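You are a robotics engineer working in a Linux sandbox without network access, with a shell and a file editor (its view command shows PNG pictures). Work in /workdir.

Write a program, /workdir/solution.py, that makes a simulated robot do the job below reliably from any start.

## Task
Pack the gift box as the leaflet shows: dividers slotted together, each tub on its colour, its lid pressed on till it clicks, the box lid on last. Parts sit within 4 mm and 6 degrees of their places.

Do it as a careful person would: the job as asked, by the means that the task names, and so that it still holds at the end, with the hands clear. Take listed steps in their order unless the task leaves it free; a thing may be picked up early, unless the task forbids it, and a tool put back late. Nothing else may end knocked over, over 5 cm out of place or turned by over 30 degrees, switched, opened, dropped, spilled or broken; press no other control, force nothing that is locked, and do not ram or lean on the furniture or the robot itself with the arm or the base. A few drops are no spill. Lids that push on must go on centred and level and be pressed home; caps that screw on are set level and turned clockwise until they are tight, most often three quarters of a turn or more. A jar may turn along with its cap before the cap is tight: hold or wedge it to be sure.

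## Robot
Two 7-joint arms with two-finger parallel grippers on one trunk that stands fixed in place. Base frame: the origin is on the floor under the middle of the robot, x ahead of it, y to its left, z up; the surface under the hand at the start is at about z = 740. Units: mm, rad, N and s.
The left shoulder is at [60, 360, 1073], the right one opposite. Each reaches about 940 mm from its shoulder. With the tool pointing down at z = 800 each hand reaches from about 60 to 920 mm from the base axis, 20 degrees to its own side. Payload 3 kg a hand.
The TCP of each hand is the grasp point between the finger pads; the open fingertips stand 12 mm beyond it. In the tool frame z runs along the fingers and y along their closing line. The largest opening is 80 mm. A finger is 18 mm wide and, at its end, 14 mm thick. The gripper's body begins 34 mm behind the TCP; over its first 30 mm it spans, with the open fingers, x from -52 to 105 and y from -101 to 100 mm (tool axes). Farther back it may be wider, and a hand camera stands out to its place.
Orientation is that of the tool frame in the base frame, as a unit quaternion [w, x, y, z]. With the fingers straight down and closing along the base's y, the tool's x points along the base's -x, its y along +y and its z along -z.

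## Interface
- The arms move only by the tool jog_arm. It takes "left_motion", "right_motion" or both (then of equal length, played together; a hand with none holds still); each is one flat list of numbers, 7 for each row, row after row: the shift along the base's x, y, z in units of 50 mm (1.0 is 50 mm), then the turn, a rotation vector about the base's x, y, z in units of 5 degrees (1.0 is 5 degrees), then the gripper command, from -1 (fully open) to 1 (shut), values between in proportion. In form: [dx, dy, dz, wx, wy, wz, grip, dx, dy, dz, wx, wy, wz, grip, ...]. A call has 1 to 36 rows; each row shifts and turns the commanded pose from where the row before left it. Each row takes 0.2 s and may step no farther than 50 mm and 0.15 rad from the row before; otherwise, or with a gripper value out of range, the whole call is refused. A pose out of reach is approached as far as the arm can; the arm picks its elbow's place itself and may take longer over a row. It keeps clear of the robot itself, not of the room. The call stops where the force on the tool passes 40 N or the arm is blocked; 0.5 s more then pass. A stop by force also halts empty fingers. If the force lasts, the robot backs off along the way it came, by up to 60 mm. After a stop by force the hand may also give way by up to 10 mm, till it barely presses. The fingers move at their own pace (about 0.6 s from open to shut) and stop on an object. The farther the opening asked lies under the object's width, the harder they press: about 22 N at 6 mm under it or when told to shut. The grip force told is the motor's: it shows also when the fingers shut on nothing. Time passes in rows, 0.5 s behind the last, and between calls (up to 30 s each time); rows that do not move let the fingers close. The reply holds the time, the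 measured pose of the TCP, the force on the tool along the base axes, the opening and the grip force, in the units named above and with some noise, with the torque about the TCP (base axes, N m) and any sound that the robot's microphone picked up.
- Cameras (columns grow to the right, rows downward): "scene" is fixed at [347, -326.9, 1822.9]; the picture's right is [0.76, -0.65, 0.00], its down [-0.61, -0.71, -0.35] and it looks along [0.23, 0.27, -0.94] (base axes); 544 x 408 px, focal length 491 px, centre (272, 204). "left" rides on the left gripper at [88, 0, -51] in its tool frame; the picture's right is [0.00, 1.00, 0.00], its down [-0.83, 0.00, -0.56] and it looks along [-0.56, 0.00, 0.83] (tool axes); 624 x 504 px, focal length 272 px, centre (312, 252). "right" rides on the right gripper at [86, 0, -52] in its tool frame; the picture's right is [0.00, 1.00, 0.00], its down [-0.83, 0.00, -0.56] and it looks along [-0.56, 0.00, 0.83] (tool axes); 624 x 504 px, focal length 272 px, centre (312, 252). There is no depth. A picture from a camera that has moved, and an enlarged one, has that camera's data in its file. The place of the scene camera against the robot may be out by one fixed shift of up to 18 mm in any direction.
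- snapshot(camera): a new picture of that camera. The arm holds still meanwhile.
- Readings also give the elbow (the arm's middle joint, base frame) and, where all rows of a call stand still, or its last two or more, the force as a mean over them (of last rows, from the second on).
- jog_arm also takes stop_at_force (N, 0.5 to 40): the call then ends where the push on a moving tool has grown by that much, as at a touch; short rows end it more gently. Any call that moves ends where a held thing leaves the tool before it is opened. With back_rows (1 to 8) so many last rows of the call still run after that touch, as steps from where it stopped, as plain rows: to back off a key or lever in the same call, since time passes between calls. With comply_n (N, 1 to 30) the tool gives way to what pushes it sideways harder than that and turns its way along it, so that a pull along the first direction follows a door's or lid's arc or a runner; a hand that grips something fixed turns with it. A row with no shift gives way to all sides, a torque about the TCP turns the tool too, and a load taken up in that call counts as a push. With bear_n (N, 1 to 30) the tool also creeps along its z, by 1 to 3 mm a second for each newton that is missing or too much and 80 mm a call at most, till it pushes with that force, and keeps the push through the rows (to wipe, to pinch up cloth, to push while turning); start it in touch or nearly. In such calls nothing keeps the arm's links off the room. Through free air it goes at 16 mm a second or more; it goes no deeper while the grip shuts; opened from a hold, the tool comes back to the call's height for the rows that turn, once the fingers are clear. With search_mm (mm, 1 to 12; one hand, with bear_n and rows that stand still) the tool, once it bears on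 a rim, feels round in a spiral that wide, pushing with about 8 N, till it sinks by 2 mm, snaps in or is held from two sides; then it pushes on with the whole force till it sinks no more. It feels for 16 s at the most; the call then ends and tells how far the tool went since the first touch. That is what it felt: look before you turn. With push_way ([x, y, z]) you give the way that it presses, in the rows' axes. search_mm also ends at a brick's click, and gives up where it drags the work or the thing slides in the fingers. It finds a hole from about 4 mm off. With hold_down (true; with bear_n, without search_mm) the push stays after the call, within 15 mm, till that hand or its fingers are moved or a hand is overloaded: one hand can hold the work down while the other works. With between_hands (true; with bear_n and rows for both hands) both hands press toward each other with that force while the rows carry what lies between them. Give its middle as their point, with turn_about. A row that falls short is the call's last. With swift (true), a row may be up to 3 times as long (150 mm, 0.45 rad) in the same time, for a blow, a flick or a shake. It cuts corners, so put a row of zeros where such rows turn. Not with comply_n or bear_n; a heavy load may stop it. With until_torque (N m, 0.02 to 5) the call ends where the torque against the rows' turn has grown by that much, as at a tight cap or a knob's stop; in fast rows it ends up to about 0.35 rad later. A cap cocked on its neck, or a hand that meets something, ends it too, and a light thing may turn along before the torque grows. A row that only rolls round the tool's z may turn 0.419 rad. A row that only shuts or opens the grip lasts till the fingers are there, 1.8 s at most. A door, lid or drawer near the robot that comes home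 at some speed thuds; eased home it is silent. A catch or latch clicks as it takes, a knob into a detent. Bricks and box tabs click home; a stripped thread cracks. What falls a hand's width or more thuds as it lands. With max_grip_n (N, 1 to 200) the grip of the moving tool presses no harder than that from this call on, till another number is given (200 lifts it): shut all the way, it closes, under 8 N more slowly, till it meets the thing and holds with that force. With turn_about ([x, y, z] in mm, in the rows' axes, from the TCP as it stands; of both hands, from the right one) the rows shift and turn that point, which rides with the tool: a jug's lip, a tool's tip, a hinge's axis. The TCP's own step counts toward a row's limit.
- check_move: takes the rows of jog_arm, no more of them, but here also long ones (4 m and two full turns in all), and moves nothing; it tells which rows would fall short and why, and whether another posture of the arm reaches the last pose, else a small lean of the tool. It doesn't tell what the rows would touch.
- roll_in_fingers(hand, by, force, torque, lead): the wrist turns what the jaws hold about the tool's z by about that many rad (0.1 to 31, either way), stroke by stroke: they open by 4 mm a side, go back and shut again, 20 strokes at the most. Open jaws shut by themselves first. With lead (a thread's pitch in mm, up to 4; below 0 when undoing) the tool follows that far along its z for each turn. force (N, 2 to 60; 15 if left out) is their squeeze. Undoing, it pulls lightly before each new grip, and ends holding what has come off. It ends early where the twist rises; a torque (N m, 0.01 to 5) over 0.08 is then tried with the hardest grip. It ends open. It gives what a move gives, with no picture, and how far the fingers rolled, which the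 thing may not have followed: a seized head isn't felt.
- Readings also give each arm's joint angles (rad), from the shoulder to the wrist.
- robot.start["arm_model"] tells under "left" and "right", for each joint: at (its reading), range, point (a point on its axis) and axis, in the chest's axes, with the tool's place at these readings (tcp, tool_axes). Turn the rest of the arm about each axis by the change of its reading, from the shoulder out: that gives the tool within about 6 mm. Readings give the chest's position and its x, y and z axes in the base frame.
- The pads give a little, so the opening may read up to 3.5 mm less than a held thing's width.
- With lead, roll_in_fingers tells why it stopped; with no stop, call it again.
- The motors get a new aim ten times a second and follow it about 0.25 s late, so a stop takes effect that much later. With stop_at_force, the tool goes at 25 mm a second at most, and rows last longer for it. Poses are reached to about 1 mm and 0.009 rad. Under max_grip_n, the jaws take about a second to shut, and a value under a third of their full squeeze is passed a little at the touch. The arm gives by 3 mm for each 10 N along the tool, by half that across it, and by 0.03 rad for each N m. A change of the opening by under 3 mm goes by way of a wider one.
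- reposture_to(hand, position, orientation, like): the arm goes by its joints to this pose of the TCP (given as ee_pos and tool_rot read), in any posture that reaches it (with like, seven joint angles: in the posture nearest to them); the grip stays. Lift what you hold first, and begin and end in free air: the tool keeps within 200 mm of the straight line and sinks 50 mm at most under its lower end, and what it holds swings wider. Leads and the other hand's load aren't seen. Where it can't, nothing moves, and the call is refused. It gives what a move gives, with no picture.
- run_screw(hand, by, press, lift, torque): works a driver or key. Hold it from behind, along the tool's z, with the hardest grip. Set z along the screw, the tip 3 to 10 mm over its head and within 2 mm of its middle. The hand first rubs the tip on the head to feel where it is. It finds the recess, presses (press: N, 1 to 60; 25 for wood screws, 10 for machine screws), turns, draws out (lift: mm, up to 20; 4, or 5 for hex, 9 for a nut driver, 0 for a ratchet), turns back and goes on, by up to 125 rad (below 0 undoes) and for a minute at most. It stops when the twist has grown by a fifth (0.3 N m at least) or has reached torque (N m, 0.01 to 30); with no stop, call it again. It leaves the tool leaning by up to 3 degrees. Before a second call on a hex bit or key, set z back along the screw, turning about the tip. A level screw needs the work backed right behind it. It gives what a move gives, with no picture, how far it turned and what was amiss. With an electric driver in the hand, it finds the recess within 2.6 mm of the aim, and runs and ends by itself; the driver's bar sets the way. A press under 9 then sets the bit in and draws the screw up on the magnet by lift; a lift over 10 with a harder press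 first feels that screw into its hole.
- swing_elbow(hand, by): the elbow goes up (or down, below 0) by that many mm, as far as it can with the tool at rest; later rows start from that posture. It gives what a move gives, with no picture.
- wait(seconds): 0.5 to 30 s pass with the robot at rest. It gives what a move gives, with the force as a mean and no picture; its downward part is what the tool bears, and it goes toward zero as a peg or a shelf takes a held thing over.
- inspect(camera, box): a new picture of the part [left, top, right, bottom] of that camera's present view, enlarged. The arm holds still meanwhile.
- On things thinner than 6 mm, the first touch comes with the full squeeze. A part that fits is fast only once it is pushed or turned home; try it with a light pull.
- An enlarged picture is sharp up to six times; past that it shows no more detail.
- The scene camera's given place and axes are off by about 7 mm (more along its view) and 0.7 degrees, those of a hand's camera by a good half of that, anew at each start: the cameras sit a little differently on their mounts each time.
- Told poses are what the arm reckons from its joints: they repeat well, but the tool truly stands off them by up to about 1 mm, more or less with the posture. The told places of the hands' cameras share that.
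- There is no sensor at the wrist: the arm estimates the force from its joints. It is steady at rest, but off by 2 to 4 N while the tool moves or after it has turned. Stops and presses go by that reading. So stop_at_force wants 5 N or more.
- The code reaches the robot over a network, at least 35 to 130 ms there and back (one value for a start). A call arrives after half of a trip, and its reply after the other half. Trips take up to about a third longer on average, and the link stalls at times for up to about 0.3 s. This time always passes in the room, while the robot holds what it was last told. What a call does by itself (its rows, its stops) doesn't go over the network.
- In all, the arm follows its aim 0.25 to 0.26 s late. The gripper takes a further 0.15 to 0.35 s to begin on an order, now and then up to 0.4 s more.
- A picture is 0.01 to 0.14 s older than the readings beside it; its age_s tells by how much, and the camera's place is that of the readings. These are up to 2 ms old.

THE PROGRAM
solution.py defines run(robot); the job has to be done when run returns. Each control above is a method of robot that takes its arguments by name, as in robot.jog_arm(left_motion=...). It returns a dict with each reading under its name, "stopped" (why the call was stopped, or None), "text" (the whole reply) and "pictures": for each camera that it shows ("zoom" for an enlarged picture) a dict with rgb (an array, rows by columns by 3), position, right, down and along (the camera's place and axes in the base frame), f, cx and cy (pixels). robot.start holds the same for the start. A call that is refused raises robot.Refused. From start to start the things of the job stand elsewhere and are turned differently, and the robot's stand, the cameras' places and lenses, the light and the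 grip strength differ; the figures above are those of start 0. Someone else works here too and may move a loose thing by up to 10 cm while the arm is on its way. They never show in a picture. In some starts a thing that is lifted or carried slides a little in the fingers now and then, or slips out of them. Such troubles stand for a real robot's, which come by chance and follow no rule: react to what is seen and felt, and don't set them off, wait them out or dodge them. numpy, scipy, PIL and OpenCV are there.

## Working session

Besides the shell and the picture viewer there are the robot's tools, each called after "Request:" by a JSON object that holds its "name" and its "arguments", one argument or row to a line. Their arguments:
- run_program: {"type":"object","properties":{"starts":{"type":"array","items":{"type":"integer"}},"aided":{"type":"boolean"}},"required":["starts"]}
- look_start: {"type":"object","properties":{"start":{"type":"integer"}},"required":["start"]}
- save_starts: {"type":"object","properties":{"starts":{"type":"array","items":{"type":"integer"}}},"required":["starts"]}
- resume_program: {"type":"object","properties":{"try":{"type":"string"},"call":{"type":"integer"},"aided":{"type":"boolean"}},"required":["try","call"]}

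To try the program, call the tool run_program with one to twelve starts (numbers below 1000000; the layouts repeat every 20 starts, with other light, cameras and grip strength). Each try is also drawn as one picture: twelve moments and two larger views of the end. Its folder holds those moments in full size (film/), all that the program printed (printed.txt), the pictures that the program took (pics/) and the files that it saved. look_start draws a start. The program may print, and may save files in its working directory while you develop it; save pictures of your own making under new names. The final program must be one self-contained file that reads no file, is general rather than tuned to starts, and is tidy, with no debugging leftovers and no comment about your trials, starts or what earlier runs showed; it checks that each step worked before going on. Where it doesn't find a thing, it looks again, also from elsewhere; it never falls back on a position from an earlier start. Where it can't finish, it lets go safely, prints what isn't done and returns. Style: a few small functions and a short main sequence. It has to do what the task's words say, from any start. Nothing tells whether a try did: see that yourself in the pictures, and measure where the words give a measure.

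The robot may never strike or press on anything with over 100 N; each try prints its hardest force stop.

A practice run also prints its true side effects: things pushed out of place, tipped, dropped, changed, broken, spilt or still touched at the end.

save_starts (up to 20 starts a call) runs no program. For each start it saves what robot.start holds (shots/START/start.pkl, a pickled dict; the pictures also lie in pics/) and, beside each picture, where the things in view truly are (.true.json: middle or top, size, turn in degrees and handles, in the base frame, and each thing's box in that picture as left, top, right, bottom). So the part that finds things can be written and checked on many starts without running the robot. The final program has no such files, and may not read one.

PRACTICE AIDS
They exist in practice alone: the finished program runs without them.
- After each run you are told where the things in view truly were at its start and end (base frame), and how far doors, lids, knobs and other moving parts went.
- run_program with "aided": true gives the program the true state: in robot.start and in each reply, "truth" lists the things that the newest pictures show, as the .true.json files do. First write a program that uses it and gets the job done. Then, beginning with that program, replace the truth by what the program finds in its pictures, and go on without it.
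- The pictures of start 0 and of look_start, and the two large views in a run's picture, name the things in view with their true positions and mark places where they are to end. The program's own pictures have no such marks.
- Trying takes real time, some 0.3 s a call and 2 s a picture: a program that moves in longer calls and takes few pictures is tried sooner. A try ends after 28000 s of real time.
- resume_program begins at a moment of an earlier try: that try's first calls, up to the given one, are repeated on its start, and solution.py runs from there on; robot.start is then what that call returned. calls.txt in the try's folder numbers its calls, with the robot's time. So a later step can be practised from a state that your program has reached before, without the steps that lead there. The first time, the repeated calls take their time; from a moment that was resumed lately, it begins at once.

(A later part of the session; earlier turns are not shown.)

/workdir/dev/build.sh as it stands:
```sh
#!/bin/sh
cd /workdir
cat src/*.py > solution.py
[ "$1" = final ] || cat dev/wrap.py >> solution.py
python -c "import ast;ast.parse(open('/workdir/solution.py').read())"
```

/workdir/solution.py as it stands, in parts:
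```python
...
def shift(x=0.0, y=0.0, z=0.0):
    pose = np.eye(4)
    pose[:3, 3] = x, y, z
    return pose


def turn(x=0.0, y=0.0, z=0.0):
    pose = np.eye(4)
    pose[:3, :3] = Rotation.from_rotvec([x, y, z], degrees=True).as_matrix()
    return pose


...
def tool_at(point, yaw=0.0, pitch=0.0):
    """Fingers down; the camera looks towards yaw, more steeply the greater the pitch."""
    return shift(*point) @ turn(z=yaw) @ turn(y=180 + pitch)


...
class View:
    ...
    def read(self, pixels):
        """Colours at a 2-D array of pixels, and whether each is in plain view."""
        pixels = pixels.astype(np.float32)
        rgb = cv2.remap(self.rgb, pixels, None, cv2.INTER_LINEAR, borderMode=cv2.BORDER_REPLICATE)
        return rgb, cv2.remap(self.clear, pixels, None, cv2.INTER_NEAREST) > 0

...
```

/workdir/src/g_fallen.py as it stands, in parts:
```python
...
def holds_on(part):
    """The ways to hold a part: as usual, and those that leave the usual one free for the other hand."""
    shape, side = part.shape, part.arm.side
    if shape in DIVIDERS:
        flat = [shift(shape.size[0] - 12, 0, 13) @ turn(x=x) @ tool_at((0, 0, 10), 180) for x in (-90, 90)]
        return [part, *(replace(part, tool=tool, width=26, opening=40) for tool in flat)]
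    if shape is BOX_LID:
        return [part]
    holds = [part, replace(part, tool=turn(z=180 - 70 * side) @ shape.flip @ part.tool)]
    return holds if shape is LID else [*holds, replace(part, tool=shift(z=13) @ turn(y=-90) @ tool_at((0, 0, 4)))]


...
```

```bash
cd /workdir; cat src/h_job.py dev/wrap.py dev/t29.py dev/t.py; cat dev/lg.sh dev/sb.sh dev/pic.py dev/tr.py
```

```text
# ---------------------------------------------------------------- the job


def pick_divider(bench, attempt, parts):
    """Picks a divider out of the rack, by the first of these holds that its neighbours leave room for."""
    things, choices = dividers_in_rack(bench, attempt), []
    for part, (shape, pose) in product(parts, things):
        if shape is part.shape:
            others = [thing for thing in things if thing[1] is not pose]
            choices.append((pose, room_for(part, pose, others, 3), replace(part, among=others)))
    need(choices, f"no {parts[0].shape.name} is to be seen")
    pose, _, part = best_of(choices)
    pick(part, sight(part, pose))
    return part


def pick_round(bench, attempt, parts):
    """Of the loose round things that these parts could be, picks the one with most room for the hand."""
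    for _ in range(3):
        things, choices = loose_things(bench, parts[0].arm, attempt), []
        for part, (shape, pose) in product(parts, things):
            if shape is part.shape:
                others = bench.fixtures() + [thing for thing in things if thing[1] is not pose]
                choices.append((*roomiest(part, pose, others), replace(part, among=others)))
        need(choices, f"no {parts[0].shape.name} is to be seen")
        pose, room, part = best_of(choices)
        if room > 1:
            part = leaning(part, pose, bench.box @ part.seat)
            pick(part, sight(part, pose))
            return part
        need(part.shape is LID, f"there is no room to take the {part.shape.name}")
        nudge(part, pose)
    raise Setback("there is no room to take a tub lid")


def pick_box_lid(bench, attempt, parts):
    found = [pose for shape, pose in loose_things(bench, bench.right, attempt) if shape is BOX_LID]
    need(found, "the box lid is not to be seen")
    pick(parts[0], sight(parts[0], found[0]))
    return parts[0]


def pack(bench, attempt, parts, pick_one):
    """Packs one of these parts; every other attempt goes to one that has fallen or keeps failing."""
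    lost = [part for part in parts if part.shape in bench.fallen] or (parts if attempt > 1 else [])
    part = retrieve(bench, lost[0]) if lost and attempt % 2 else pick_one(bench, attempt // 2, parts)
    place(bench, part)
    bench.packed.append(replace(part, on=None, depth=part.on.depth) if part.on else part)


def pack_divider(bench, attempt, shape, seat):
    """Dividers are held left of their middle, which keeps the hand away from the leaflet."""
    parts = [Part(shape, seat, bench.left, tool_at((from_end - shape.size[0], 0, 23)), width=2, opening=opening,
                  depth=26, lookout=(0, -20, 62), side_view=(heading(seat) + 90, 300, 0), sag=36)
             for opening in (20, 10) for from_end in (31, 12)]
    pack(bench, attempt, parts, pick_divider)


def pack_tub(bench, attempt):
    parts = [Part(TUBS[name], cell @ turn(z=-45), bench.left, tool_at((0, 0, 39.5)),
                  width=51, opening=70, depth=26, lookout=(0, 0, 58))
             for name, cell in bench.cells.items() if all(part.shape is not TUBS[name] for part in bench.packed)]
    pack(bench, attempt, parts, pick_round)


def close_tub(bench, attempt, name):
    tub = next(part for part in bench.packed if part.shape is TUBS[name])
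    part = Part(LID, bench.cells[name] @ shift(z=34.5) @ turn(z=45), bench.right, tool_at((0, 0, 14)),
                width=53, opening=61, depth=12, lookout=(30, 0, 58), on=tub)
    pack(bench, attempt, [part], pick_round)


def close_box(bench, attempt):
    part = Part(BOX_LID, shift(z=15), bench.right, tool_at((0, 0, 52), 90),
                width=22, opening=40, depth=36, lookout=(0, 0, 70), side_view=(-50, 340, 20))
    pack(bench, attempt, [part], pick_box_lid)


def confirm(bench, attempt):
    """Sees that the part packed last sits in its place, and sets it anew as long as it does not."""
    part = bench.packed[-1]
    for _ in range(3):
        views = look_over(bench, part, shift(z=20 * (attempt % 4)) @ bench.box @ part.seat)
        if part.shape is not BOX_LID:
            bench.refind_box(views)
        seat = bench.box @ part.seat
        if part.shape in DIVIDERS:
            pose, match = refit(views, part.shape.top_edge(), seat, [0.5, 3, 4, 0, 2, 1])
        else:
            pose, match = refit(views, part.shape, seat, [4, 4, 3, 2, 2, 0 if part.shape.rounding else 2])
        need(match > 0.35, f"the {part.shape.name} is not seen in its place")
        if gap(pose, seat) < 3 and where(pose)[2] < where(seat)[2] + 4 and tilt(pose) < 4:
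            return
        pick(part, upright(pose))
        place(bench, part)
    raise Setback(f"the {part.shape.name} does not stay in its place")


def recover(bench):
    """Empties the hands, draws them back and looks whether the box has been moved."""
    for arm in (bench.left, bench.right):
        put_back(bench, arm)
        bench.park(arm)
    if bench.cells and all(part.shape is not BOX_LID for part in bench.packed):
        bench.refind_box([bench.survey(bench.left, 2)])


def persist(bench, action, *details):
    """Tries a step till it works; returns whether it did."""
    for attempt in range(8):
        try:
            if attempt:
                recover(bench)
            action(bench, attempt, *details)
            return True
        except bench.troubles as setback:
            print("Setback:", setback)
    return False


def run(robot):
    bench = Bench(robot)
    steps = [("long divider", pack_divider, LONG, shift(z=FLOOR) @ turn(z=-90)),
             *[("short divider", pack_divider, SHORT, shift(0, y, FLOOR)) for y in (-34.2, 34.2)],
             *[("tub", pack_tub)] * len(TUBS),
             *[(f"lid on the {name} tub", close_tub, name) for name in TUBS],
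             ("box lid", close_box)]
    if persist(bench, get_ready):
        for _ in range(len(steps) + 2):
            if not steps or not persist(bench, *steps[0][1:]):
                break
            if persist(bench, confirm):
                steps.pop(0)
            else:
                bench.packed.pop()
    for arm in (bench.left, bench.right):
        with suppress(*bench.troubles):
            put_back(bench, arm)
            bench.park(arm)
    print("Not done: " + ", ".join(name for name, *_ in steps) if steps else "The gift box is packed.")


# ================================================================ DEV ONLY
import pickle as _pk, time as _tm, sys as _sys, traceback as _tb
np.set_printoptions(precision=1, suppress=True, linewidth=200)
_LOG = open('log.txt', 'w'); _CALLS = []; _STATE = {'truth': None, 'pic': 0, 'quiet': 0, 'fits': []}
def _log(*a): print(*a, file=_LOG, flush=True)
class _Rec:
    def __init__(s, r):
        s.r = r; s.start = r.start; s.Refused = r.Refused; _CALLS.append(('start', {}, s.pack(r.start)))
    def pack(s, rep):
        rep = dict(rep)
        rep['pictures'] = {k: {**v, 'rgb': cv2.imencode('.png', v['rgb'], [cv2.IMWRITE_PNG_COMPRESSION, 1])[1]} for k, v in (rep.get('pictures') or {}).items()}
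        return rep
    def __getattr__(s, n):
        def call(**kw):
            rep = getattr(s.r, n)(**kw); _CALLS.append((n, kw, s.pack(rep)))
            if rep.get('truth'):
                _STATE['truth'] = rep['truth']
            if n in ('snapshot', 'inspect'): _STATE['pic'] = len(_CALLS) - 1; _log(f'  #{len(_CALLS)-1} {n} {kw}')
            elif n != 'check_move':
                h = 'left' if 'left_motion' in kw or kw.get('hand') == 'left' else 'right'
                heard = [l for l in rep['text'].split('\n') if 'heard' in l]
                if len(kw) > 1 and 'max_grip_n' not in kw or rep['stopped'] or heard or _VERB:
                    _log(f'  #{len(_CALLS)-1} t={rep["t"]} {h}', rep[h + '_ee_pos'], 'F', rep[h + '_contact_force'], 'w', rep[h + '_gripper_width'], {k: v for k, v in kw.items() if 'motion' not in k and n == 'jog_arm'} or n, (rep['stopped'] or '')[20:70], *heard)
            return rep
        return call
_VERB = False; _STOP = 0
def _truth_err(shape, pose):
    if getattr(shape, 'frame', None) is not None: pose = pose @ inv(shape.frame); shape = shape.orig
    nm = {'box': 'gift box', 'box lid': 'gift box lid'}.get(shape.name, shape.name)
    c = apply(pose, (0, 0, {'box lid': 27.5}.get(shape.name, shape.size[2] / 2)))
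    ts = [t for t in _STATE['truth'] or [] if t['name'] == nm]
    if not ts: return ''
    t = min(ts, key=lambda t: np.linalg.norm(c - t['centre']))
    dy = (heading(pose) - t['yaw'] - (90 if 'box' in nm else 0) + 90) % 180 - 90
    return f'err {c - t["centre"]} ' + ('' if shape.rounding else f'dyaw {dy:.1f} ') + f'ttilt {t["tilt"]}'
_FITS = []
_sf = Shape.seen_from
def _sf2(self, frame):
    s = _sf(self, frame); object.__setattr__(s, 'frame', frame); object.__setattr__(s, 'orig', self); return s
Shape.seen_from = _sf2
_look = Arm.look
def _l(self):
    v = _look(self); v.n = _STATE['pic']; return v
Arm.look = _l
def _wrapfit(f):
    def g(views, shape, pose, freedom, *doubt):
        t0 = _tm.process_time()
        p, m = f(views, shape, pose, freedom, *doubt)
        who = _sys._getframe(1).f_code.co_name
        ret = p, m
        if getattr(shape, 'frame', None) is not None: pose, p, shape = pose @ inv(shape.frame), p @ inv(shape.frame), shape.orig
        if who not in ('find', '<genexpr>', '<listcomp>', 'standing', 'refit', 'fit_freely'):
            _log(f'    fit {who} {shape.name} m={m:.2f} at', where(p), f'h={heading(p):.1f} tilt={tilt(p):.1f} moved', where(np.linalg.inv(pose) @ p), _truth_err(shape, p), f'{_tm.process_time()-t0:.1f}s')
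            _FITS.append(dict(who=who, views=[(v.n, cv2.imencode('.png', v.clear.astype(np.uint8))[1]) for v in views], shape=shape.name, pose=pose, freedom=freedom, doubt=doubt[:1], p=p.copy(), m=m))
        return ret
    return g
fit, refit = _wrapfit(fit), _wrapfit(refit)
_REPLAY = False
_find = find
def find(view, shape, *a, **k):
    r = _find(view, shape, *a, **k)
    if r: _log(f'    find {shape.name}', *[np.r_[where(p)[:2], heading(p)].round() for p in r])
    return r
_persist = persist
def persist(bench, action, *d):
    if _STOP and sum(isinstance(p, Part) for p in bench.packed) >= _STOP and action is not confirm: return False
    _log('==', action.__name__, *[x if isinstance(x, str) else getattr(x, 'name', '') for x in d], f'call {len(_CALLS)-1}')
    return _persist(bench, action, *d)
_need = need
def need(c, t):
    if not c: _log('!! SETBACK', t)
    _need(c, t)
_pick = pick
def pick(part, pose):
    _log('    pick', part.shape.name, where(pose), f'yaw {heading(pose):.0f} lean {180-tilt(part.tool):.1f}'); return _pick(part, pose)
_nudge = nudge
def nudge(part, pose):
    _log('!! NUDGE', where(pose)); return _nudge(part, pose)
_settle = Arm.settle
def _s(self, goal):
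    n = len(_CALLS); _settle(self, goal); _log(f'    settle x{len(_CALLS)-n}', np.array2string(self.way_to(goal), precision=2), 'goal', where(goal))
Arm.settle = _s
_cal = calibrate
def calibrate(bench, arm):
    _cal(bench, arm); _log('    mount', *where(arm.mount).round(2), *Rotation.from_matrix(arm.mount[:3, :3]).as_rotvec(degrees=True).round(3), 'box', where(bench.box), f'{heading(bench.box):.2f}', _truth_err(BOX, bench.box))
def _tr(shape):
    nm = {'box lid': 'gift box lid'}.get(shape.name, shape.name)
    return [(t['centre'], t['tilt']) for t in _STATE['truth'] or [] if t['name'] == nm and (t['tilt'] > 2 or shape not in (LID, SHORT))]
_search = search
def search(bench, arm, shape, others):
    t0 = _tm.process_time(); r = _search(bench, arm, shape, others)
    _log('    search', shape.name, *[np.r_[where(p @ shape.middle), tilt(p)].round() for p in r[:4]], 'truth', _tr(shape), f'{_tm.process_time()-t0:.0f}s'); return r
_examine = examine
def examine(arm, shape, pose):
    p, m = _examine(arm, shape, pose); _log('    examine', shape.name, where(p @ shape.middle), f'tilt {tilt(p):.0f} m={m:.2f}', 'truth', _tr(shape)); return p, m
_hold = best_hold
def best_hold(part, pose, obstacles):
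    h, p = _hold(part, pose, obstacles); g = p @ h.tool
    _log('    hold', 'usual' if h is part else f'other {angle(h.tool, part.tool):.0f}', f'lean {180-tilt(g):.0f} yaw {heading(g @ turn(y=180)):.0f} room {room_for(h, p, obstacles, 9):.1f}'); return h, p
_DROP = 0; _DROPPED = []; _KINDS = ()
_place = place
def place(bench, part):
    rng = np.random.default_rng(int(abs(where(bench.box)[0]) * 1000) + len(_CALLS)); arm = part.arm
    if _sys._getframe(1).f_code.co_name == 'pack' and len(bench.packed) not in _DROPPED and rng.random() < _DROP and any(k in part.shape.name for k in _KINDS):
        _DROPPED.append(len(bench.packed))
        way = arm.way_to(shift(z=part.sag) @ bench.box @ part.seat @ shift(*part.lookout) @ part.tool)
        n = int(max(norm(way[:3]) / rng.choice([16, 16, 31]), norm(way[3:]) / 5)) + 2
        sh = np.diff(1 - np.cos(np.linspace(0, np.pi, n + 1))) / 2; k = int(rng.random() ** 1.5 * n)
        rows = [[*x * way[:3] / 50, *x * way[3:] / 5, 1 if i < k else 1 - (part.width + 8) / 40] for i, x in enumerate([*sh, 0, 0, 0][:k + 6])]
        arm.reply = arm.robot.jog_arm(**{arm.name + '_motion': [float(x) for r in rows[:36] for x in r]}); arm.fingers(0); arm.fingers(0)
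        _log('!! DROP', part.shape.name, k, n, _tr(part.shape)); raise Setback('test drop')
    return _place(bench, part)
_run = run
def run(robot):
    t0 = _tm.time()
    try: _run(_Rec(robot))
    except Exception: _log(_tb.format_exc()); raise
    finally:
        _log('real', round(_tm.time() - t0), 'calls', len(_CALLS))
        if not _REPLAY: _pk.dump(_CALLS, open('calls.pkl', 'wb')); _pk.dump(_FITS, open('fits.pkl', 'wb'))
LOAD='abcdefgh'; exec(open('/workdir/dev/t.py').read())
class A:
    def __init__(s,side): s.side=side
class B:
    def other(s,a): return A(-a.side)
for part in [Part(TUBS['date'],turn(z=-45),A(1),tool_at((0,0,39.5)),51,70,26,(0,)),Part(LID,turn(z=45),A(-1),tool_at((0,0,14)),53,61,12,(0,)),Part(SHORT,turn(),A(1),tool_at((-36,0,23)),2,20,26,(0,))]:
    for held in holds_on(part)[1:]:
        m=mirrored(B(),part)
        turns=[(tool_at((0,0,0),-90*h.arm.side,-45)@inv(h.tool))[:3,:3] for h in (held,m)]
        P=np.eye(4); P[:3,:3]=Rotation.from_matrix(turns).mean().as_matrix()
        print(part.shape.name,'spread',round(np.degrees(Rotation.from_matrix(turns[0].T@turns[1]).magnitude())))
        for h in (held,m): T=P@h.tool; print('   side',h.arm.side,'pos',where(T),'z',T[:3,2],'camera',T[:3,0])
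import glob,pickle,sys,time
exec(''.join(open(f).read() for f in sorted(glob.glob('/workdir/src/*.py')) if f.split('/')[-1][0] in LOAD))
np.set_printoptions(precision=2,suppress=True,linewidth=170)
def draw(view,items,out=None,sc=1.5):
    im=cv2.resize((255*(view.rgb[...,::-1]/255)**.7*(0.6+0.4*view.clear[...,None])).astype(np.uint8),None,fx=sc,fy=sc,interpolation=cv2.INTER_CUBIC)
    for shape,pose in items:
        for pc in shape.pieces:
            p,n=outline(view,pose,pc[0])
            for u in view.project(apply(pose,p)):
                if np.abs(u).max()<5000: cv2.circle(im,tuple(int(x) for x in ((u+.5)*sc-.5)*16),12,(0,255,0),-1,cv2.LINE_AA,4)
    return np.ascontiguousarray(im[::-1,::-1])
def save(ims,cols,out='a'):
    ims=list(ims)
    while len(ims)%cols: ims.append(ims[0]*0)
    cv2.imwrite(f'/workdir/view/{out}.png',np.vstack([np.hstack(ims[i:i+cols]) for i in range(0,len(ims),cols)]))
def truth(c,name):
    return [t for t in c['truth'] if t['name']==name]
def tool(c,h=None):
    h=h or c['hand']; q=c['read'][h+'_tool_rot']; T=shift(*c['read'][h+'_ee_pos']); T[:3,:3]=Rotation.from_quat([*q[1:],q[0]]).as_matrix(); return T,c['read'][h+'_gripper_width']
def mkview(c,m,cast):
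    v=View(c,m,cast); T,w=tool(c)
    return v.without([apply(T,f) for f in hand_pieces(w)])
def tshape(t):
    n=t['name']
    if n.endswith(' tub'): return TUBS[n.split()[0]],shift(*t['centre'][:2],t['foot_top_z'][0])
    if n=='tub lid': return LID,shift(*t['centre'][:2],t['foot_top_z'][0])
    sh={'gift box':BOX,'gift box lid':BOX_LID,'long divider':LONG,'short divider':SHORT}.get(n)
    return sh,shift(*t['centre'][:2],t['foot_top_z'][0])@turn(z=t['yaw']+(90 if 'box' in n else 0))
def crop(v,sh,p,sc=3,R=85,items=None):
    im=draw(v,items or [(sh,p)],sc=sc); u=v.project(apply(p,[0,0,sh.size[2]/2])); x,y=(624-u[0])*sc,(504-u[1])*sc
    return cv2.getRectSubPix(im,(int(2*R*sc),int(2*R*sc)),(float(x),float(y)))
import re
class Run:
    def __init__(s,name):
        d=glob.glob(f'/workdir/runs/{name}*')[0]; s.C=pickle.load(open(d+'/calls.pkl','rb')); s.log=open(d+'/log.txt').read()
        ms=[np.array(re.findall(r'-?\d+\.?\d*(?:e-?\d+)?',l)[:6],float) for l in s.log.split('\n') if l.startswith('    mount')]
        s.M={'right':step(ms[-2]),'left':step(ms[-1])} if len(ms)>1 else {'right':np.eye(4),'left':np.eye(4)}
        s.cast={h:colour_cast(cv2.imdecode(s.C[0][2]['pictures'][h]['rgb'],1)) for h in s.M}
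    def read(s,n):
        while 'left_ee_pos' not in s.C[n][2]: n-=1
        return s.C[n][2]
    def view(s,n,both=True):
        h=s.C[n][1]['camera']; c=dict(list(s.C[n][2]['pictures'].values())[0]); c['rgb']=cv2.imdecode(c['rgb'],1); c['read']=s.read(n); c['hand']=h
        v=mkview(c,s.M[h],s.cast[h])
        T,w=tool(c,'left' if h=='right' else 'right')
        return v.without([apply(T,f) for f in hand_pieces(w)]) if both else v
    def tool(s,n,h): return tool({'read':s.read(n)},h)[0]
    def truth(s,n): return s.C[n][2].get('truth') or []
SH={s.name:s for s in [BOX,BOX_LID,LONG,SHORT,LID,TRAY,*TUBS.values()]} if 'b' in LOAD else {}
def fits_of(R,name):
    F=pickle.load(open(glob.glob(f'/workdir/runs/{name}*')[0]+'/fits.pkl','rb'))
    return F
def fviews(R,f):
    vs=[]
    for n,m in f['views']:
        v=R.view(n); v.clear=cv2.imdecode(m,0).astype(np.float32); v.n=n; vs.append(v)
    return vs
def sview(s,cal=True):
    c=dict(s['c']); c['rgb']=cv2.imdecode(c['rgb'],1); return mkview(c,s['mount'] if cal else np.eye(4),s['cast'])
def surveys(pat='*'):
    for f in sorted(glob.glob(f'/workdir/dev/sv/{pat}.pkl')): yield from pickle.load(open(f,'rb'))
def edge_colour(view, shape, pose):
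    points, normals = outline(view, pose, shape.pieces[0][0])
    inwards = np.array([2, 3])[:, None, None] * max(0.7 * view.scale(pose), 1.0) * normals
    rgb, seen = view.read(view.project(apply(pose, points)) - inwards)
    return np.median(chroma(rgb[seen]), axis=0) - view.cast
#!/bin/sh
# lg.sh run from-pattern n-th lines
grep -v -e snapshot -e "find tray" /workdir/runs/$1/log.txt | awk "/$2/{n++} n>=$3" | head -$4 | sed -e "s/hand): the force on the tool changed by as m.*heard/STOP heard/" -e "s/[a-z]* hand): the force on the tool changed by as mu*c*h*/STOP/" -e "s/{'stop_at_force': /f/" -e 's/  */ /g' | cut -c1-170
#!/bin/sh
# sb.sh run before after maxlines : context of setbacks
grep -v -e "find tray" -e "settle x1" /workdir/runs/$1/log.txt | sed -e "s/[a-z]* hand): the force on the tool changed by as.*heard/STOP heard/" -e "s/[a-z]* hand): the force on the tool changed by as.*/STOP/" -e "s/{'stop_at_force': /f/" -e "s/snapshot {'camera': /S/" -e 's/  */ /g' -e 's/\[ /[/g' -e 's/ ttilt 0//' | grep -B$2 -A$3 -e "^!!" | head -$4 | cut -c1-150
import pickle,sys,cv2,numpy as np
# pic.py RUN:n RUN:n ... -> view/a.png
ims=[];cache={}
for a in sys.argv[1:]:
    r,n=a.split(':'); n=int(n)
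    if r not in cache: cache[r]=pickle.load(open(f'/workdir/runs/{r}/calls.pkl','rb'))
    C=cache[r]
    while C[n][0]!='snapshot': n+=1
    im=cv2.imdecode(list(C[n][2]['pictures'].values())[0]['rgb'],1)[::-1,::-1,::-1]
    im=np.ascontiguousarray((255*(im/255)**.75).astype(np.uint8)); cv2.putText(im,f'{r} {n}',(5,495),0,.5,(0,255,0)); ims.append(im)
cols=min(len(ims),2 if len(ims)==4 else 3)
while len(ims)%cols: ims.append(ims[0]*0)
cv2.imwrite('/workdir/view/a.png',np.vstack([np.hstack(ims[i:i+cols]) for i in range(0,len(ims),cols)]))
import pickle,sys,numpy as np
# tr.py RUN name from to : truth track
C=pickle.load(open(f'/workdir/runs/{sys.argv[1]}/calls.pkl','rb')); last=None
for i in range(int(sys.argv[3]),min(int(sys.argv[4]),len(C))):
    r=C[i][2]
    cur=[(t['name'],t['centre'],t['yaw'],t['tilt']) for t in r.get('truth') or [] if sys.argv[2] in t['name']]
    if cur and cur!=last: print(i,C[i][0][:4],r.get('t'),*cur); last=cur
```

```bash
cd /workdir; python - <<'E'
import re
s=open('src/g_fallen.py').read()
s=s.replace("turn(z=180 - 70 * side) @ shape.flip @ part.tool","turn(z=70 * side) @ shape.flip @ part.tool")
s=s.replace("shift(z=13) @ turn(y=-90) @ tool_at((0, 0, 4))","shift(z=13) @ turn(y=90) @ tool_at((0, 0, 4), 180)")
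open('src/g_fallen.py','w').write(s)
E
python dev/t29.py; sed -i 's/turn(z=70 \* side)/turn(z=-70 * side)/' src/g_fallen.py; python dev/t29.py; cat runs/023_start0/solution.py | tail -40; cat runs/023_start0/printed.txt | head -40
```

```text
date tub spread 109
   side 1 pos [ 0.59 -2.22  0.  ] z [ 0.26 -0.97  0.  ] camera [ 0.55  0.15 -0.82]
   side -1 pos [ 10.14 -38.18   0.  ] z [-0.26  0.97  0.  ] camera [-0.55 -0.15 -0.82]
date tub spread 0
   side 1 pos [-0.   -6.36 12.02] z [ 0.   -0.71 -0.71] camera [ 0.    0.71 -0.71]
   side -1 pos [ -0.   -27.93  27.93] z [ 0.    0.71 -0.71] camera [ 0.   -0.71 -0.71]
tub lid spread 109
   side -1 pos [-0.77 -2.9  -0.  ] z [0.26 0.97 0.  ] camera [ 0.55 -0.15 -0.82]
   side 1 pos [ 3.6  13.53  0.  ] z [-0.26 -0.97 -0.  ] camera [-0.55  0.15 -0.82]
short divider spread 120
   side 1 pos [20.33 51.15 16.26] z [ 0.67 -0.24 -0.71] camera [ 0.33  0.94 -0.  ]
   side -1 pos [  3.33 -39.36  16.26] z [-0.67  0.24 -0.71] camera [-0.33 -0.94 -0.  ]
short divider spread 120
   side 1 pos [-20.33  51.15  16.26] z [-0.67 -0.24 -0.71] camera [-0.33  0.94  0.  ]
   side -1 pos [ -3.33 -39.36  16.26] z [ 0.67  0.24 -0.71] camera [ 0.33 -0.94 -0.  ]
date tub spread 109
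   side 1 pos [-0.59 -2.22 -0.  ] z [-0.26 -0.97 -0.  ] camera [-0.55  0.15 -0.82]
   side -1 pos [-10.14 -38.18  -0.  ] z [0.26 0.97 0.  ] camera [ 0.55 -0.15 -0.82]
date tub spread 0
   side 1 pos [-0.   -6.36 12.02] z [ 0.   -0.71 -0.71] camera [ 0.    0.71 -0.71]
   side -1 pos [ -0.   -27.93  27.93] z [ 0.    0.71 -0.71] camera [ 0.   -0.71 -0.71]
tub lid spread 109
   side -1 pos [ 0.77 -2.9   0.  ] z [-0.26  0.97 -0.  ] camera [-0.55 -0.15 -0.82]
   side 1 pos [-3.6  13.53 -0.  ] z [ 0.26 -0.97  0.  ] camera [ 0.55  0.15 -0.82]
short divider spread 120
   side 1 pos [20.33 51.15 16.26] z [ 0.67 -0.24 -0.71] camera [ 0.33  0.94 -0.  ]
   side -1 pos [  3.33 -39.36  16.26] z [-0.67  0.24 -0.71] camera [-0.33 -0.94 -0.  ]
short divider spread 120
   side 1 pos [-20.33  51.15  16.26] z [-0.67 -0.24 -0.71] camera [-0.33  0.94  0.  ]
   side -1 pos [ -3.33 -39.36  16.26] z [ 0.67  0.24 -0.71] camera [ 0.33 -0.94 -0.  ]
            self.move(goal)
        finally:
            angles = np.array(self.reply[self.name + "_joint angles"])
            if abs(angles[2]) > 0.15:
                angles[[0, 2, 4]] = angles[0] + angles[2], 0, 0
                self.reply = self.robot.reposture_to(
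                    hand=self.name, position=self.reply[self.name + "_ee_pos"],
                    orientation=self.reply[self.name + "_tool_rot"], like=angles.tolist())

    def fingers(self, opening, squeeze=200):
        self.opening = opening
        self.jog(np.zeros(6), [0, 0, 0], max_grip_n=squeeze)

    def look(self):
        picture = self.robot.snapshot(camera=self.name)["pictures"][self.name]
        return View(picture, self.mount, self.cast).without(self.hand())


np.set_printoptions(precision=1,suppress=True,linewidth=200)
def run(robot):
    L,R=Arm(robot,'left',1),Arm(robot,'right',-1)
    print(robot.start['arm_model']['right']['range'][-1])
    def go(a,g,label):
        try: a.move(g); a.move(g)
        except (Setback,robot.Refused) as e: print('   ',label,str(e)[:150])
        print('   ',label,a.name,a.way_to(g),np.array(a.reply[a.name+'_joint angles']),np.array(a.reply[a.name+'_elbow']).round(),np.array(a.reply[a.name+'_contact_force']))
    def trial(name,gl,gr,ol,orr):
        print(name); L.opening,R.opening=ol,orr
        L.move(tool_at((520,230,1000),-45,0)); R.move(tool_at((520,-230,1000),45,0))
        R.move(gr@shift(z=-90))
        go(L,gl,'A'); go(R,gr@shift(z=-30),'B-30'); go(R,gr,'B')
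        robot.snapshot(camera='right'); robot.snapshot(camera='scene')
        try: R.move(gr@shift(z=-90)); L.move(gl@shift(z=-60))
        except Setback as e: print(e)
    c=np.array([480,0,930.])
    trial('V tub',tool_at(c,-90,-45),tool_at(c+26*np.array([0,-.707,.707]),90,-45),51,70)
    trial('opposed tub',tool_at(c,-90,-90),tool_at(c+[0,-36,0],90,-90),51,70)
    trial('opposed lid',tool_at(c,-90,-90)@turn(z=45),tool_at(c+[0,-17,0],90,-90)@turn(z=45),53,61)
    trial('opposed lid b',tool_at(c,-90,-90)@turn(z=-45),tool_at(c+[0,-17,0],90,-90)@turn(z=-45),53,61)
    trial('divider',tool_at(c+[0,45,0],-90,0)@turn(x=45),tool_at(c+[0,-45,0],90,0)@turn(x=45),26,20)
[-3.64774, 2.07694]
V tub
    A left [ 0.1  0.2 -0.1 -0.   0.2 -0.2] [ 0.4  0.2  0.2  2.3  1.4  0.6 -2.2] [ 173.  290. 1371.] [-1.3  1.7 -0.2]
    B-30 right [-0.2  0.2  0.1 -0.1 -0.1  0.1] [ 0.5  0.   0.   2.4  1.3  0.7 -2.1] [ 137. -315. 1387.] [-2.1 -3.3 -4. ]
    B right [ 0.1 -0.1  0.2 -0.1 -0.2  0.4] [ 0.5  0.1  0.1  2.4  1.4  0.6 -2.1] [ 155. -300. 1380.] [-2.6 -1.5 -3.2]
opposed tub
    A left [ 0.4  0.4  0.1 -0.1 -0.1  0. ] [ 0.3  0.4  0.1  2.4  1.9  1.4 -2.8] [ 243.  296. 1336.] [-1.2  1.1 -0.6]
    B-30 right [-0.2 -0.8 -0.1  0.  -0.   0.2] [ 0.3  0.3 -0.1  2.4  1.8  1.5 -2.8] [ 239. -313. 1342.] [-3.7  1.3 -1.5]
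    B right [-0.7  0.  -0.4  0.  -0.   0.2] [ 0.3  0.4 -0.   2.4  1.9  1.5 -2.8] [ 240. -303. 1340.] [-3.2  0.7 -0.7]
opposed lid
    A left [-0.7 -0.2  0.1 -0.  -0.   0.2] [ 0.4  0.4 -0.1  2.4  1.9  1.4 -3.5] [ 239.  282. 1335.] [-0.7  1.3 -2. ]
    B-30 right [ 0.1 -0.1  0.  -0.2  0.2  0.4] [ 0.2  0.4  0.   2.4  1.8  1.5 -2. ] [ 242. -315. 1340.] [-2.5 -0.2 -1. ]
    B right [ 0.4  0.5 -0.3  0.1 -0.1 -0.1] [ 0.3  0.4  0.1  2.4  1.9  1.4 -2. ] [ 243. -304. 1338.] [-3.   1.1 -0.4]
opposed lid b
    A left [ 0.4  1.   0.5  0.   0.2 -0.1] [ 0.2  0.4  0.2  2.4  1.9  1.4 -2. ] [ 248.  307. 1334.] [ 0.3  1.4 -0.7]
    B-30 right [ 0.  -0.1  0.5 -0.1  0.  -0. ] [ 0.5  0.4 -0.2  2.4  1.9  1.6 -3.6] [ 234. -285. 1339.] [-3.   1.1 -2.9]
    B right [ 0.3  0.3 -0.4 -0.1  0.  -0. ] [ 0.5  0.4 -0.2  2.4  1.9  1.5 -3.5] [ 233. -276. 1337.] [-3.4  2.1 -0.8]
divider
    A left [ 0.1  0.4 -0.4  0.1  0.2  0.1] [ 0.2  0.5  0.3  1.7  0.2  1.6 -1.1] [ 278.  283. 1304.] [-1.8  1.9  2.6]
    B-30 right [ 0.7 -0.5 -0.3  0.3 -0.2  0. ] [ 0.  -0.   0.7  2.5 -1.6  0.5  0.6] [ 117. -307. 1390.] [-1.4 -1.4 -1.2]
    B right [ 0.2 -1.  -0.2  0.1 -0.2 -0.1] [ 0.   0.1  0.7  2.5 -1.7  0.5  0.6] [ 157. -308. 1381.] [ 0.  -1.8 -2.3]
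```

```bash
cd /workdir; cat > dev/drop.sh <<'E'
#!/bin/sh
# drop.sh prob "kinds" stop
cd /workdir; sh dev/build.sh
sed -i -e "s/^_DROP = 0;.*/_DROP = $1; _DROPPED = []; _KINDS = ($2,)/" -e "s/^_VERB = False; _STOP = 0/_VERB = False; _STOP = $3/" solution.py
grep -n -e "^_DROP =" -e "^_VERB" solution.py
E
sh dev/drop.sh 1 "'tub'" 9
```

```text
1141:_VERB = False; _STOP = 9
1215:_DROP = 1; _DROPPED = []; _KINDS = ('tub',)
```

Request:
{"name": "run_program", "arguments": {
  "starts": [0,1,2,3],
  "aided": true
}}

```text
start 0: the program ran to its end; ended at 728 s after 337 calls; force stops 3, the hardest at 50 N; side effects: none; picture: runs/024_start0/film.png
truly, at the start (base frame, mm): gift box middle [578.0, -20.0, 755.0], turned -90.0 degrees; long divider middle [714.0, 265.0, 761.0], turned -84.0 degrees; short divider middle [680.0, 262.0, 761.0], turned -84.0 degrees; short divider middle [646.0, 259.0, 761.0], turned -84.0 degrees; cashew tub middle [466.0, 260.0, 765.0], turned -85.0 degrees; almond tub middle [437.0, -82.0, 761.0], turned 24.0 degrees; pistachio tub middle [539.0, 343.0, 765.0], turned -45.0 degrees; raisin tub middle [541.0, 172.0, 765.0], turned -76.0 degrees; date tub middle [454.0, 338.0, 765.0], turned -99.0 degrees; walnut tub middle [433.0, 25.0, 761.0], turned 58.0 degrees; gift box lid middle [728.0, -320.0, 767.0], turned -100.0 degrees; tub lid middle [553.0, -203.0, 750.0], turned 68.0 degrees; tub lid middle [557.0, -289.0, 750.0], turned 95.0 degrees; tub lid middle [563.0, -365.0, 750.0], turned 95.0 degrees; tub lid middle [477.0, -295.0, 750.0], turned 95.0 degrees; tub lid middle [483.0, -371.0, 750.0], turned 95.0 degrees
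truly, at the end (base frame, mm): gift box middle [587.0, -21.0, 755.0], turned -91.0 degrees; long divider middle [587.0, -20.0, 757.0], turned -91.0 degrees; short divider middle [587.0, -55.0, 757.0], turned -1.0 degrees; short divider middle [587.0, 13.0, 757.0], turned -1.0 degrees; cashew tub middle [466.0, 260.0, 765.0], turned -85.0 degrees; almond tub middle [551.0, -18.0, 770.0], turned 33.0 degrees; pistachio tub middle [616.0, -101.0, 770.0], turned 2.0 degrees; raisin tub middle [541.0, 172.0, 765.0], turned -76.0 degrees; date tub middle [452.0, 338.0, 765.0], turned -102.0 degrees; walnut tub middle [553.0, -90.0, 765.0], turned 57.0 degrees; gift box lid middle [728.0, -320.0, 767.0], turned -100.0 degrees; tub lid middle [553.0, -203.0, 750.0], turned 68.0 degrees; tub lid middle [557.0, -289.0, 750.0], turned 95.0 degrees; tub lid middle [563.0, -365.0, 750.0], turned 95.0 degrees; tub lid middle [456.0, -209.0, 750.0], turned -99.0 degrees; tub lid middle [477.0, -295.0, 750.0], turned 95.0 degrees
Setback: test drop
Setback: the fingers missed the pistachio tub
Setback: test drop
Setback: the left hand does not reach
Setback: the left hand was stopped: stopped in row 3 (left hand): the force on the tool passed its limit at 45 N (the readings are from after the stop); the commanded pose is now the measured one
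Setback: the left hand does not reach
Setback: the left hand was stopped: stopped in row 3 (left hand): the force on the tool passed its limit at 50 N (the readings are from after the stop); the commanded pose is now the measured one
Setback: the left hand does not reach
Setback: the left hand was stopped: stopped in row 2 (left hand): the force on the tool passed its limit at 47 N (the readings are from after the stop); the commanded pose is now the measured one
Setback: the left hand does not reach
Not done: tub, tub, tub, tub, tub, lid on the pistachio tub, lid on the walnut tub, lid on the almond tub, lid on the date tub, lid on the cashew tub, lid on the raisin tub, box lid

start 1: the program ran to its end; ended at 863 s after 401 calls; force stops 2, the hardest at 43 N; side effects: none; picture: runs/024_start1/film.png
truly, at the start (base frame, mm): gift box middle [557.0, -15.0, 755.0], turned -84.0 degrees; long divider middle [713.0, 262.0, 761.0], turned -89.0 degrees; short divider middle [679.0, 261.0, 761.0], turned -89.0 degrees; short divider middle [645.0, 261.0, 761.0], turned -89.0 degrees; cashew tub middle [473.0, 250.0, 765.0], turned -90.0 degrees; almond tub middle [422.0, 5.0, 761.0], turned -49.0 degrees; pistachio tub middle [553.0, 326.0, 765.0], turned -50.0 degrees; raisin tub middle [500.0, 165.0, 765.0], turned 176.0 degrees; date tub middle [553.0, 250.0, 765.0], turned -10.0 degrees; walnut tub middle [451.0, 401.0, 761.0], turned -73.0 degrees; gift box lid middle [705.0, -320.0, 767.0], turned -90.0 degrees; tub lid middle [552.0, -213.0, 750.0], turned 90.0 degrees; tub lid middle [552.0, -289.0, 750.0], turned 90.0 degrees; tub lid middle [552.0, -365.0, 750.0], turned 90.0 degrees; tub lid middle [472.0, -214.0, 750.0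], turned 90.0 degrees; tub lid middle [472.0, -290.0, 750.0], turned 90.0 degrees
truly, at the end (base frame, mm): gift box middle [557.0, -14.0, 755.0], turned -84.0 degrees; long divider middle [557.0, -14.0, 757.0], turned -84.0 degrees; short divider middle [553.0, 19.0, 757.0], turned 6.0 degrees; short divider middle [561.0, -48.0, 757.0], turned 6.0 degrees; cashew tub middle [473.0, 250.0, 765.0], turned -90.0 degrees; almond tub middle [592.0, -11.0, 765.0], turned -42.0 degrees; pistachio tub middle [598.0, -78.0, 765.0], turned -39.0 degrees; raisin tub middle [500.0, 165.0, 765.0], turned 176.0 degrees; date tub middle [549.0, 252.0, 765.0], turned -17.0 degrees; walnut tub middle [515.0, -12.0, 770.0], turned 5.0 degrees; gift box lid middle [705.0, -320.0, 767.0], turned -90.0 degrees; tub lid middle [552.0, -213.0, 750.0], turned 90.0 degrees; tub lid middle [552.0, -289.0, 750.0], turned 90.0 degrees; tub lid middle [552.0, -365.0, 750.0], turned 90.0 degrees; tub lid middle [472.0, -214.0, 750.0], turned 90.0 degrees; tub lid middle [472.0, -290.0, 750.0], turned 90.0 degrees
Setback: test drop
Setback: test drop
Setback: the fingers met something beside the walnut tub
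Setback: test drop
Setback: the fingers met something beside the walnut tub
Setback: the left hand does not reach
Setback: the fingers met something beside the walnut tub
Setback: the left hand was stopped: stopped in row 3 (left hand): the force on the tool passed its limit at 40 N (the readings are from after the stop); the commanded pose is now the measured one
Setback: the fingers met something beside the walnut tub
Setback: the left hand was stopped: stopped in row 3 (left hand): the force on the tool passed its limit at 43 N (the readings are from after the stop); the commanded pose is now the measured one
Setback: the fingers met something beside the walnut tub
Not done: tub, tub, tub, tub, lid on the pistachio tub, lid on the walnut tub, lid on the almond tub, lid on the date tub, lid on the cashew tub, lid on the raisin tub, box lid

start 2: the program ran to its end; ended at 902 s after 455 calls; force stops 0; side effects: none; picture: runs/024_start2/film.png
truly, at the start (base frame, mm): gift box middle [618.0, -12.0, 755.0], turned -91.0 degrees; long divider middle [767.0, 250.0, 761.0], turned -90.0 degrees; short divider middle [733.0, 250.0, 761.0], turned -90.0 degrees; short divider middle [699.0, 250.0, 761.0], turned -90.0 degrees; cashew tub middle [491.0, -42.0, 761.0], turned 114.0 degrees; almond tub middle [538.0, 457.0, 761.0], turned 131.0 degrees; pistachio tub middle [544.0, 158.0, 765.0], turned 11.0 degrees; raisin tub middle [509.0, 239.0, 765.0], turned -163.0 degrees; date tub middle [500.0, 82.0, 761.0], turned -86.0 degrees; walnut tub middle [561.0, 334.0, 765.0], turned -24.0 degrees; gift box lid middle [772.0, -325.0, 767.0], turned -101.0 degrees; tub lid middle [599.0, -214.0, 750.0], turned 91.0 degrees; tub lid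 middle [600.0, -290.0, 750.0], turned 91.0 degrees; tub lid middle [601.0, -366.0, 750.0], turned 91.0 degrees; tub lid middle [519.0, -216.0, 750.0], turned 91.0 degrees; tub lid middle [520.0, -292.0, 750.0], turned 91.0 degrees
truly, at the end (base frame, mm): gift box middle [625.0, -21.0, 755.0], turned -94.0 degrees; long divider middle [625.0, -21.0, 757.0], turned -94.0 degrees; short divider middle [622.0, -55.0, 757.0], turned -4.0 degrees; short divider middle [627.0, 14.0, 757.0], turned -4.0 degrees; cashew tub middle [660.0, 46.0, 765.0], turned 81.0 degrees; almond tub middle [658.0, -22.0, 765.0], turned 126.0 degrees; pistachio tub middle [594.0, 41.0, 770.0], turned -9.0 degrees; raisin tub middle [591.0, 110.0, 772.0], turned -156.0 degrees; date tub middle [590.0, -18.0, 765.0], turned -94.0 degrees; walnut tub middle [586.0, -86.0, 765.0], turned -28.0 degrees; gift box lid middle [772.0, -325.0, 767.0], turned -101.0 degrees; tub lid middle [599.0, -214.0, 750.0], turned 91.0 degrees; tub lid middle [600.0, -290.0, 750.0], turned 91.0 degrees; tub lid middle [601.0, -366.0, 750.0], turned 91.0 degrees; tub lid middle [519.0, -216.0, 750.0], turned 91.0 degrees; tub lid middle [520.0, -292.0, 750.0], turned 91.0 degrees
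Setback: test drop
Setback: the fingers met something beside the pistachio tub
Setback: test drop
Setback: the fingers met something beside the pistachio tub
Setback: test drop
Setback: the fingers missed the pistachio tub
Setback: test drop
Setback: the fingers met something beside the pistachio tub
Setback: the raisin tub is not where it was
Setback: the fingers met something beside the pistachio tub
Setback: test drop
Setback: the fingers met something beside the pistachio tub
Setback: no pistachio tub is to be seen
Setback: the left hand does not reach
Setback: no pistachio tub is to be seen
Setback: the left hand does not reach
Not done: tub, tub, lid on the pistachio tub, lid on the walnut tub, lid on the almond tub, lid on the date tub, lid on the cashew tub, lid on the raisin tub, box lid

start 3: the program ran to its end; ended at 856 s after 436 calls; force stops 0; side effects: none; picture: runs/024_start3/film.png
truly, at the start (base frame, mm): gift box middle [655.0, -80.0, 755.0], turned -83.0 degrees; long divider middle [817.0, 200.0, 761.0], turned -90.0 degrees; short divider middle [783.0, 200.0, 761.0], turned -90.0 degrees; short divider middle [749.0, 200.0, 761.0], turned -90.0 degrees; cashew tub middle [570.0, 242.0, 765.0], turned 20.0 degrees; almond tub middle [682.0, 176.0, 765.0], turned -161.0 degrees; pistachio tub middle [677.0, 264.0, 765.0], turned -72.0 degrees; raisin tub middle [590.0, 102.0, 765.0], turned -29.0 degrees; date tub middle [523.0, -35.0, 761.0], turned 103.0 degrees; walnut tub middle [647.0, 364.0, 761.0], turned 153.0 degrees; gift box lid middle [834.0, -367.0, 767.0], turned -97.0 degrees; tub lid middle [653.0, -264.0, 750.0], turned 90.0 degrees; tub lid middle [653.0, -340.0, 750.0], turned 90.0 degrees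; tub lid middle [653.0, -416.0, 750.0], turned 90.0 degrees; tub lid middle [573.0, -264.0, 750.0], turned 90.0 degrees; tub lid middle [573.0, -340.0, 750.0], turned 90.0 degrees
truly, at the end (base frame, mm): gift box middle [656.0, -83.0, 755.0], turned -83.0 degrees; long divider middle [656.0, -83.0, 757.0], turned -83.0 degrees; short divider middle [652.0, -49.0, 757.0], turned 7.0 degrees; short divider middle [661.0, -117.0, 757.0], turned 7.0 degrees; cashew tub middle [683.0, -11.0, 765.0], turned 28.0 degrees; almond tub middle [691.0, -79.0, 765.0], turned -116.0 degrees; pistachio tub middle [698.0, -146.0, 765.0], turned -64.0 degrees; raisin tub middle [614.0, -19.0, 765.0], turned -16.0 degrees; date tub middle [623.0, -87.0, 765.0], turned 110.0 degrees; walnut tub middle [631.0, -154.0, 765.0], turned 161.0 degrees; gift box lid middle [834.0, -367.0, 767.0], turned -97.0 degrees; tub lid middle [653.0, -264.0, 750.0], turned 90.0 degrees; tub lid middle [653.0, -340.0, 750.0], turned 90.0 degrees; tub lid middle [653.0, -416.0, 750.0], turned 90.0 degrees; tub lid middle [573.0, -264.0, 750.0], turned 90.0 degrees; tub lid middle [573.0, -340.0, 750.0], turned 90.0 degrees
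Setback: test drop
Setback: the left hand does not reach
Setback: the pistachio tub is not where it was
Setback: the left hand does not reach
Setback: test drop
Setback: test drop
Setback: test drop
Setback: test drop
Setback: test drop
Not done: lid on the pistachio tub, lid on the walnut tub, lid on the almond tub, lid on the date tub, lid on the cashew tub, lid on the raisin tub, box lid
```

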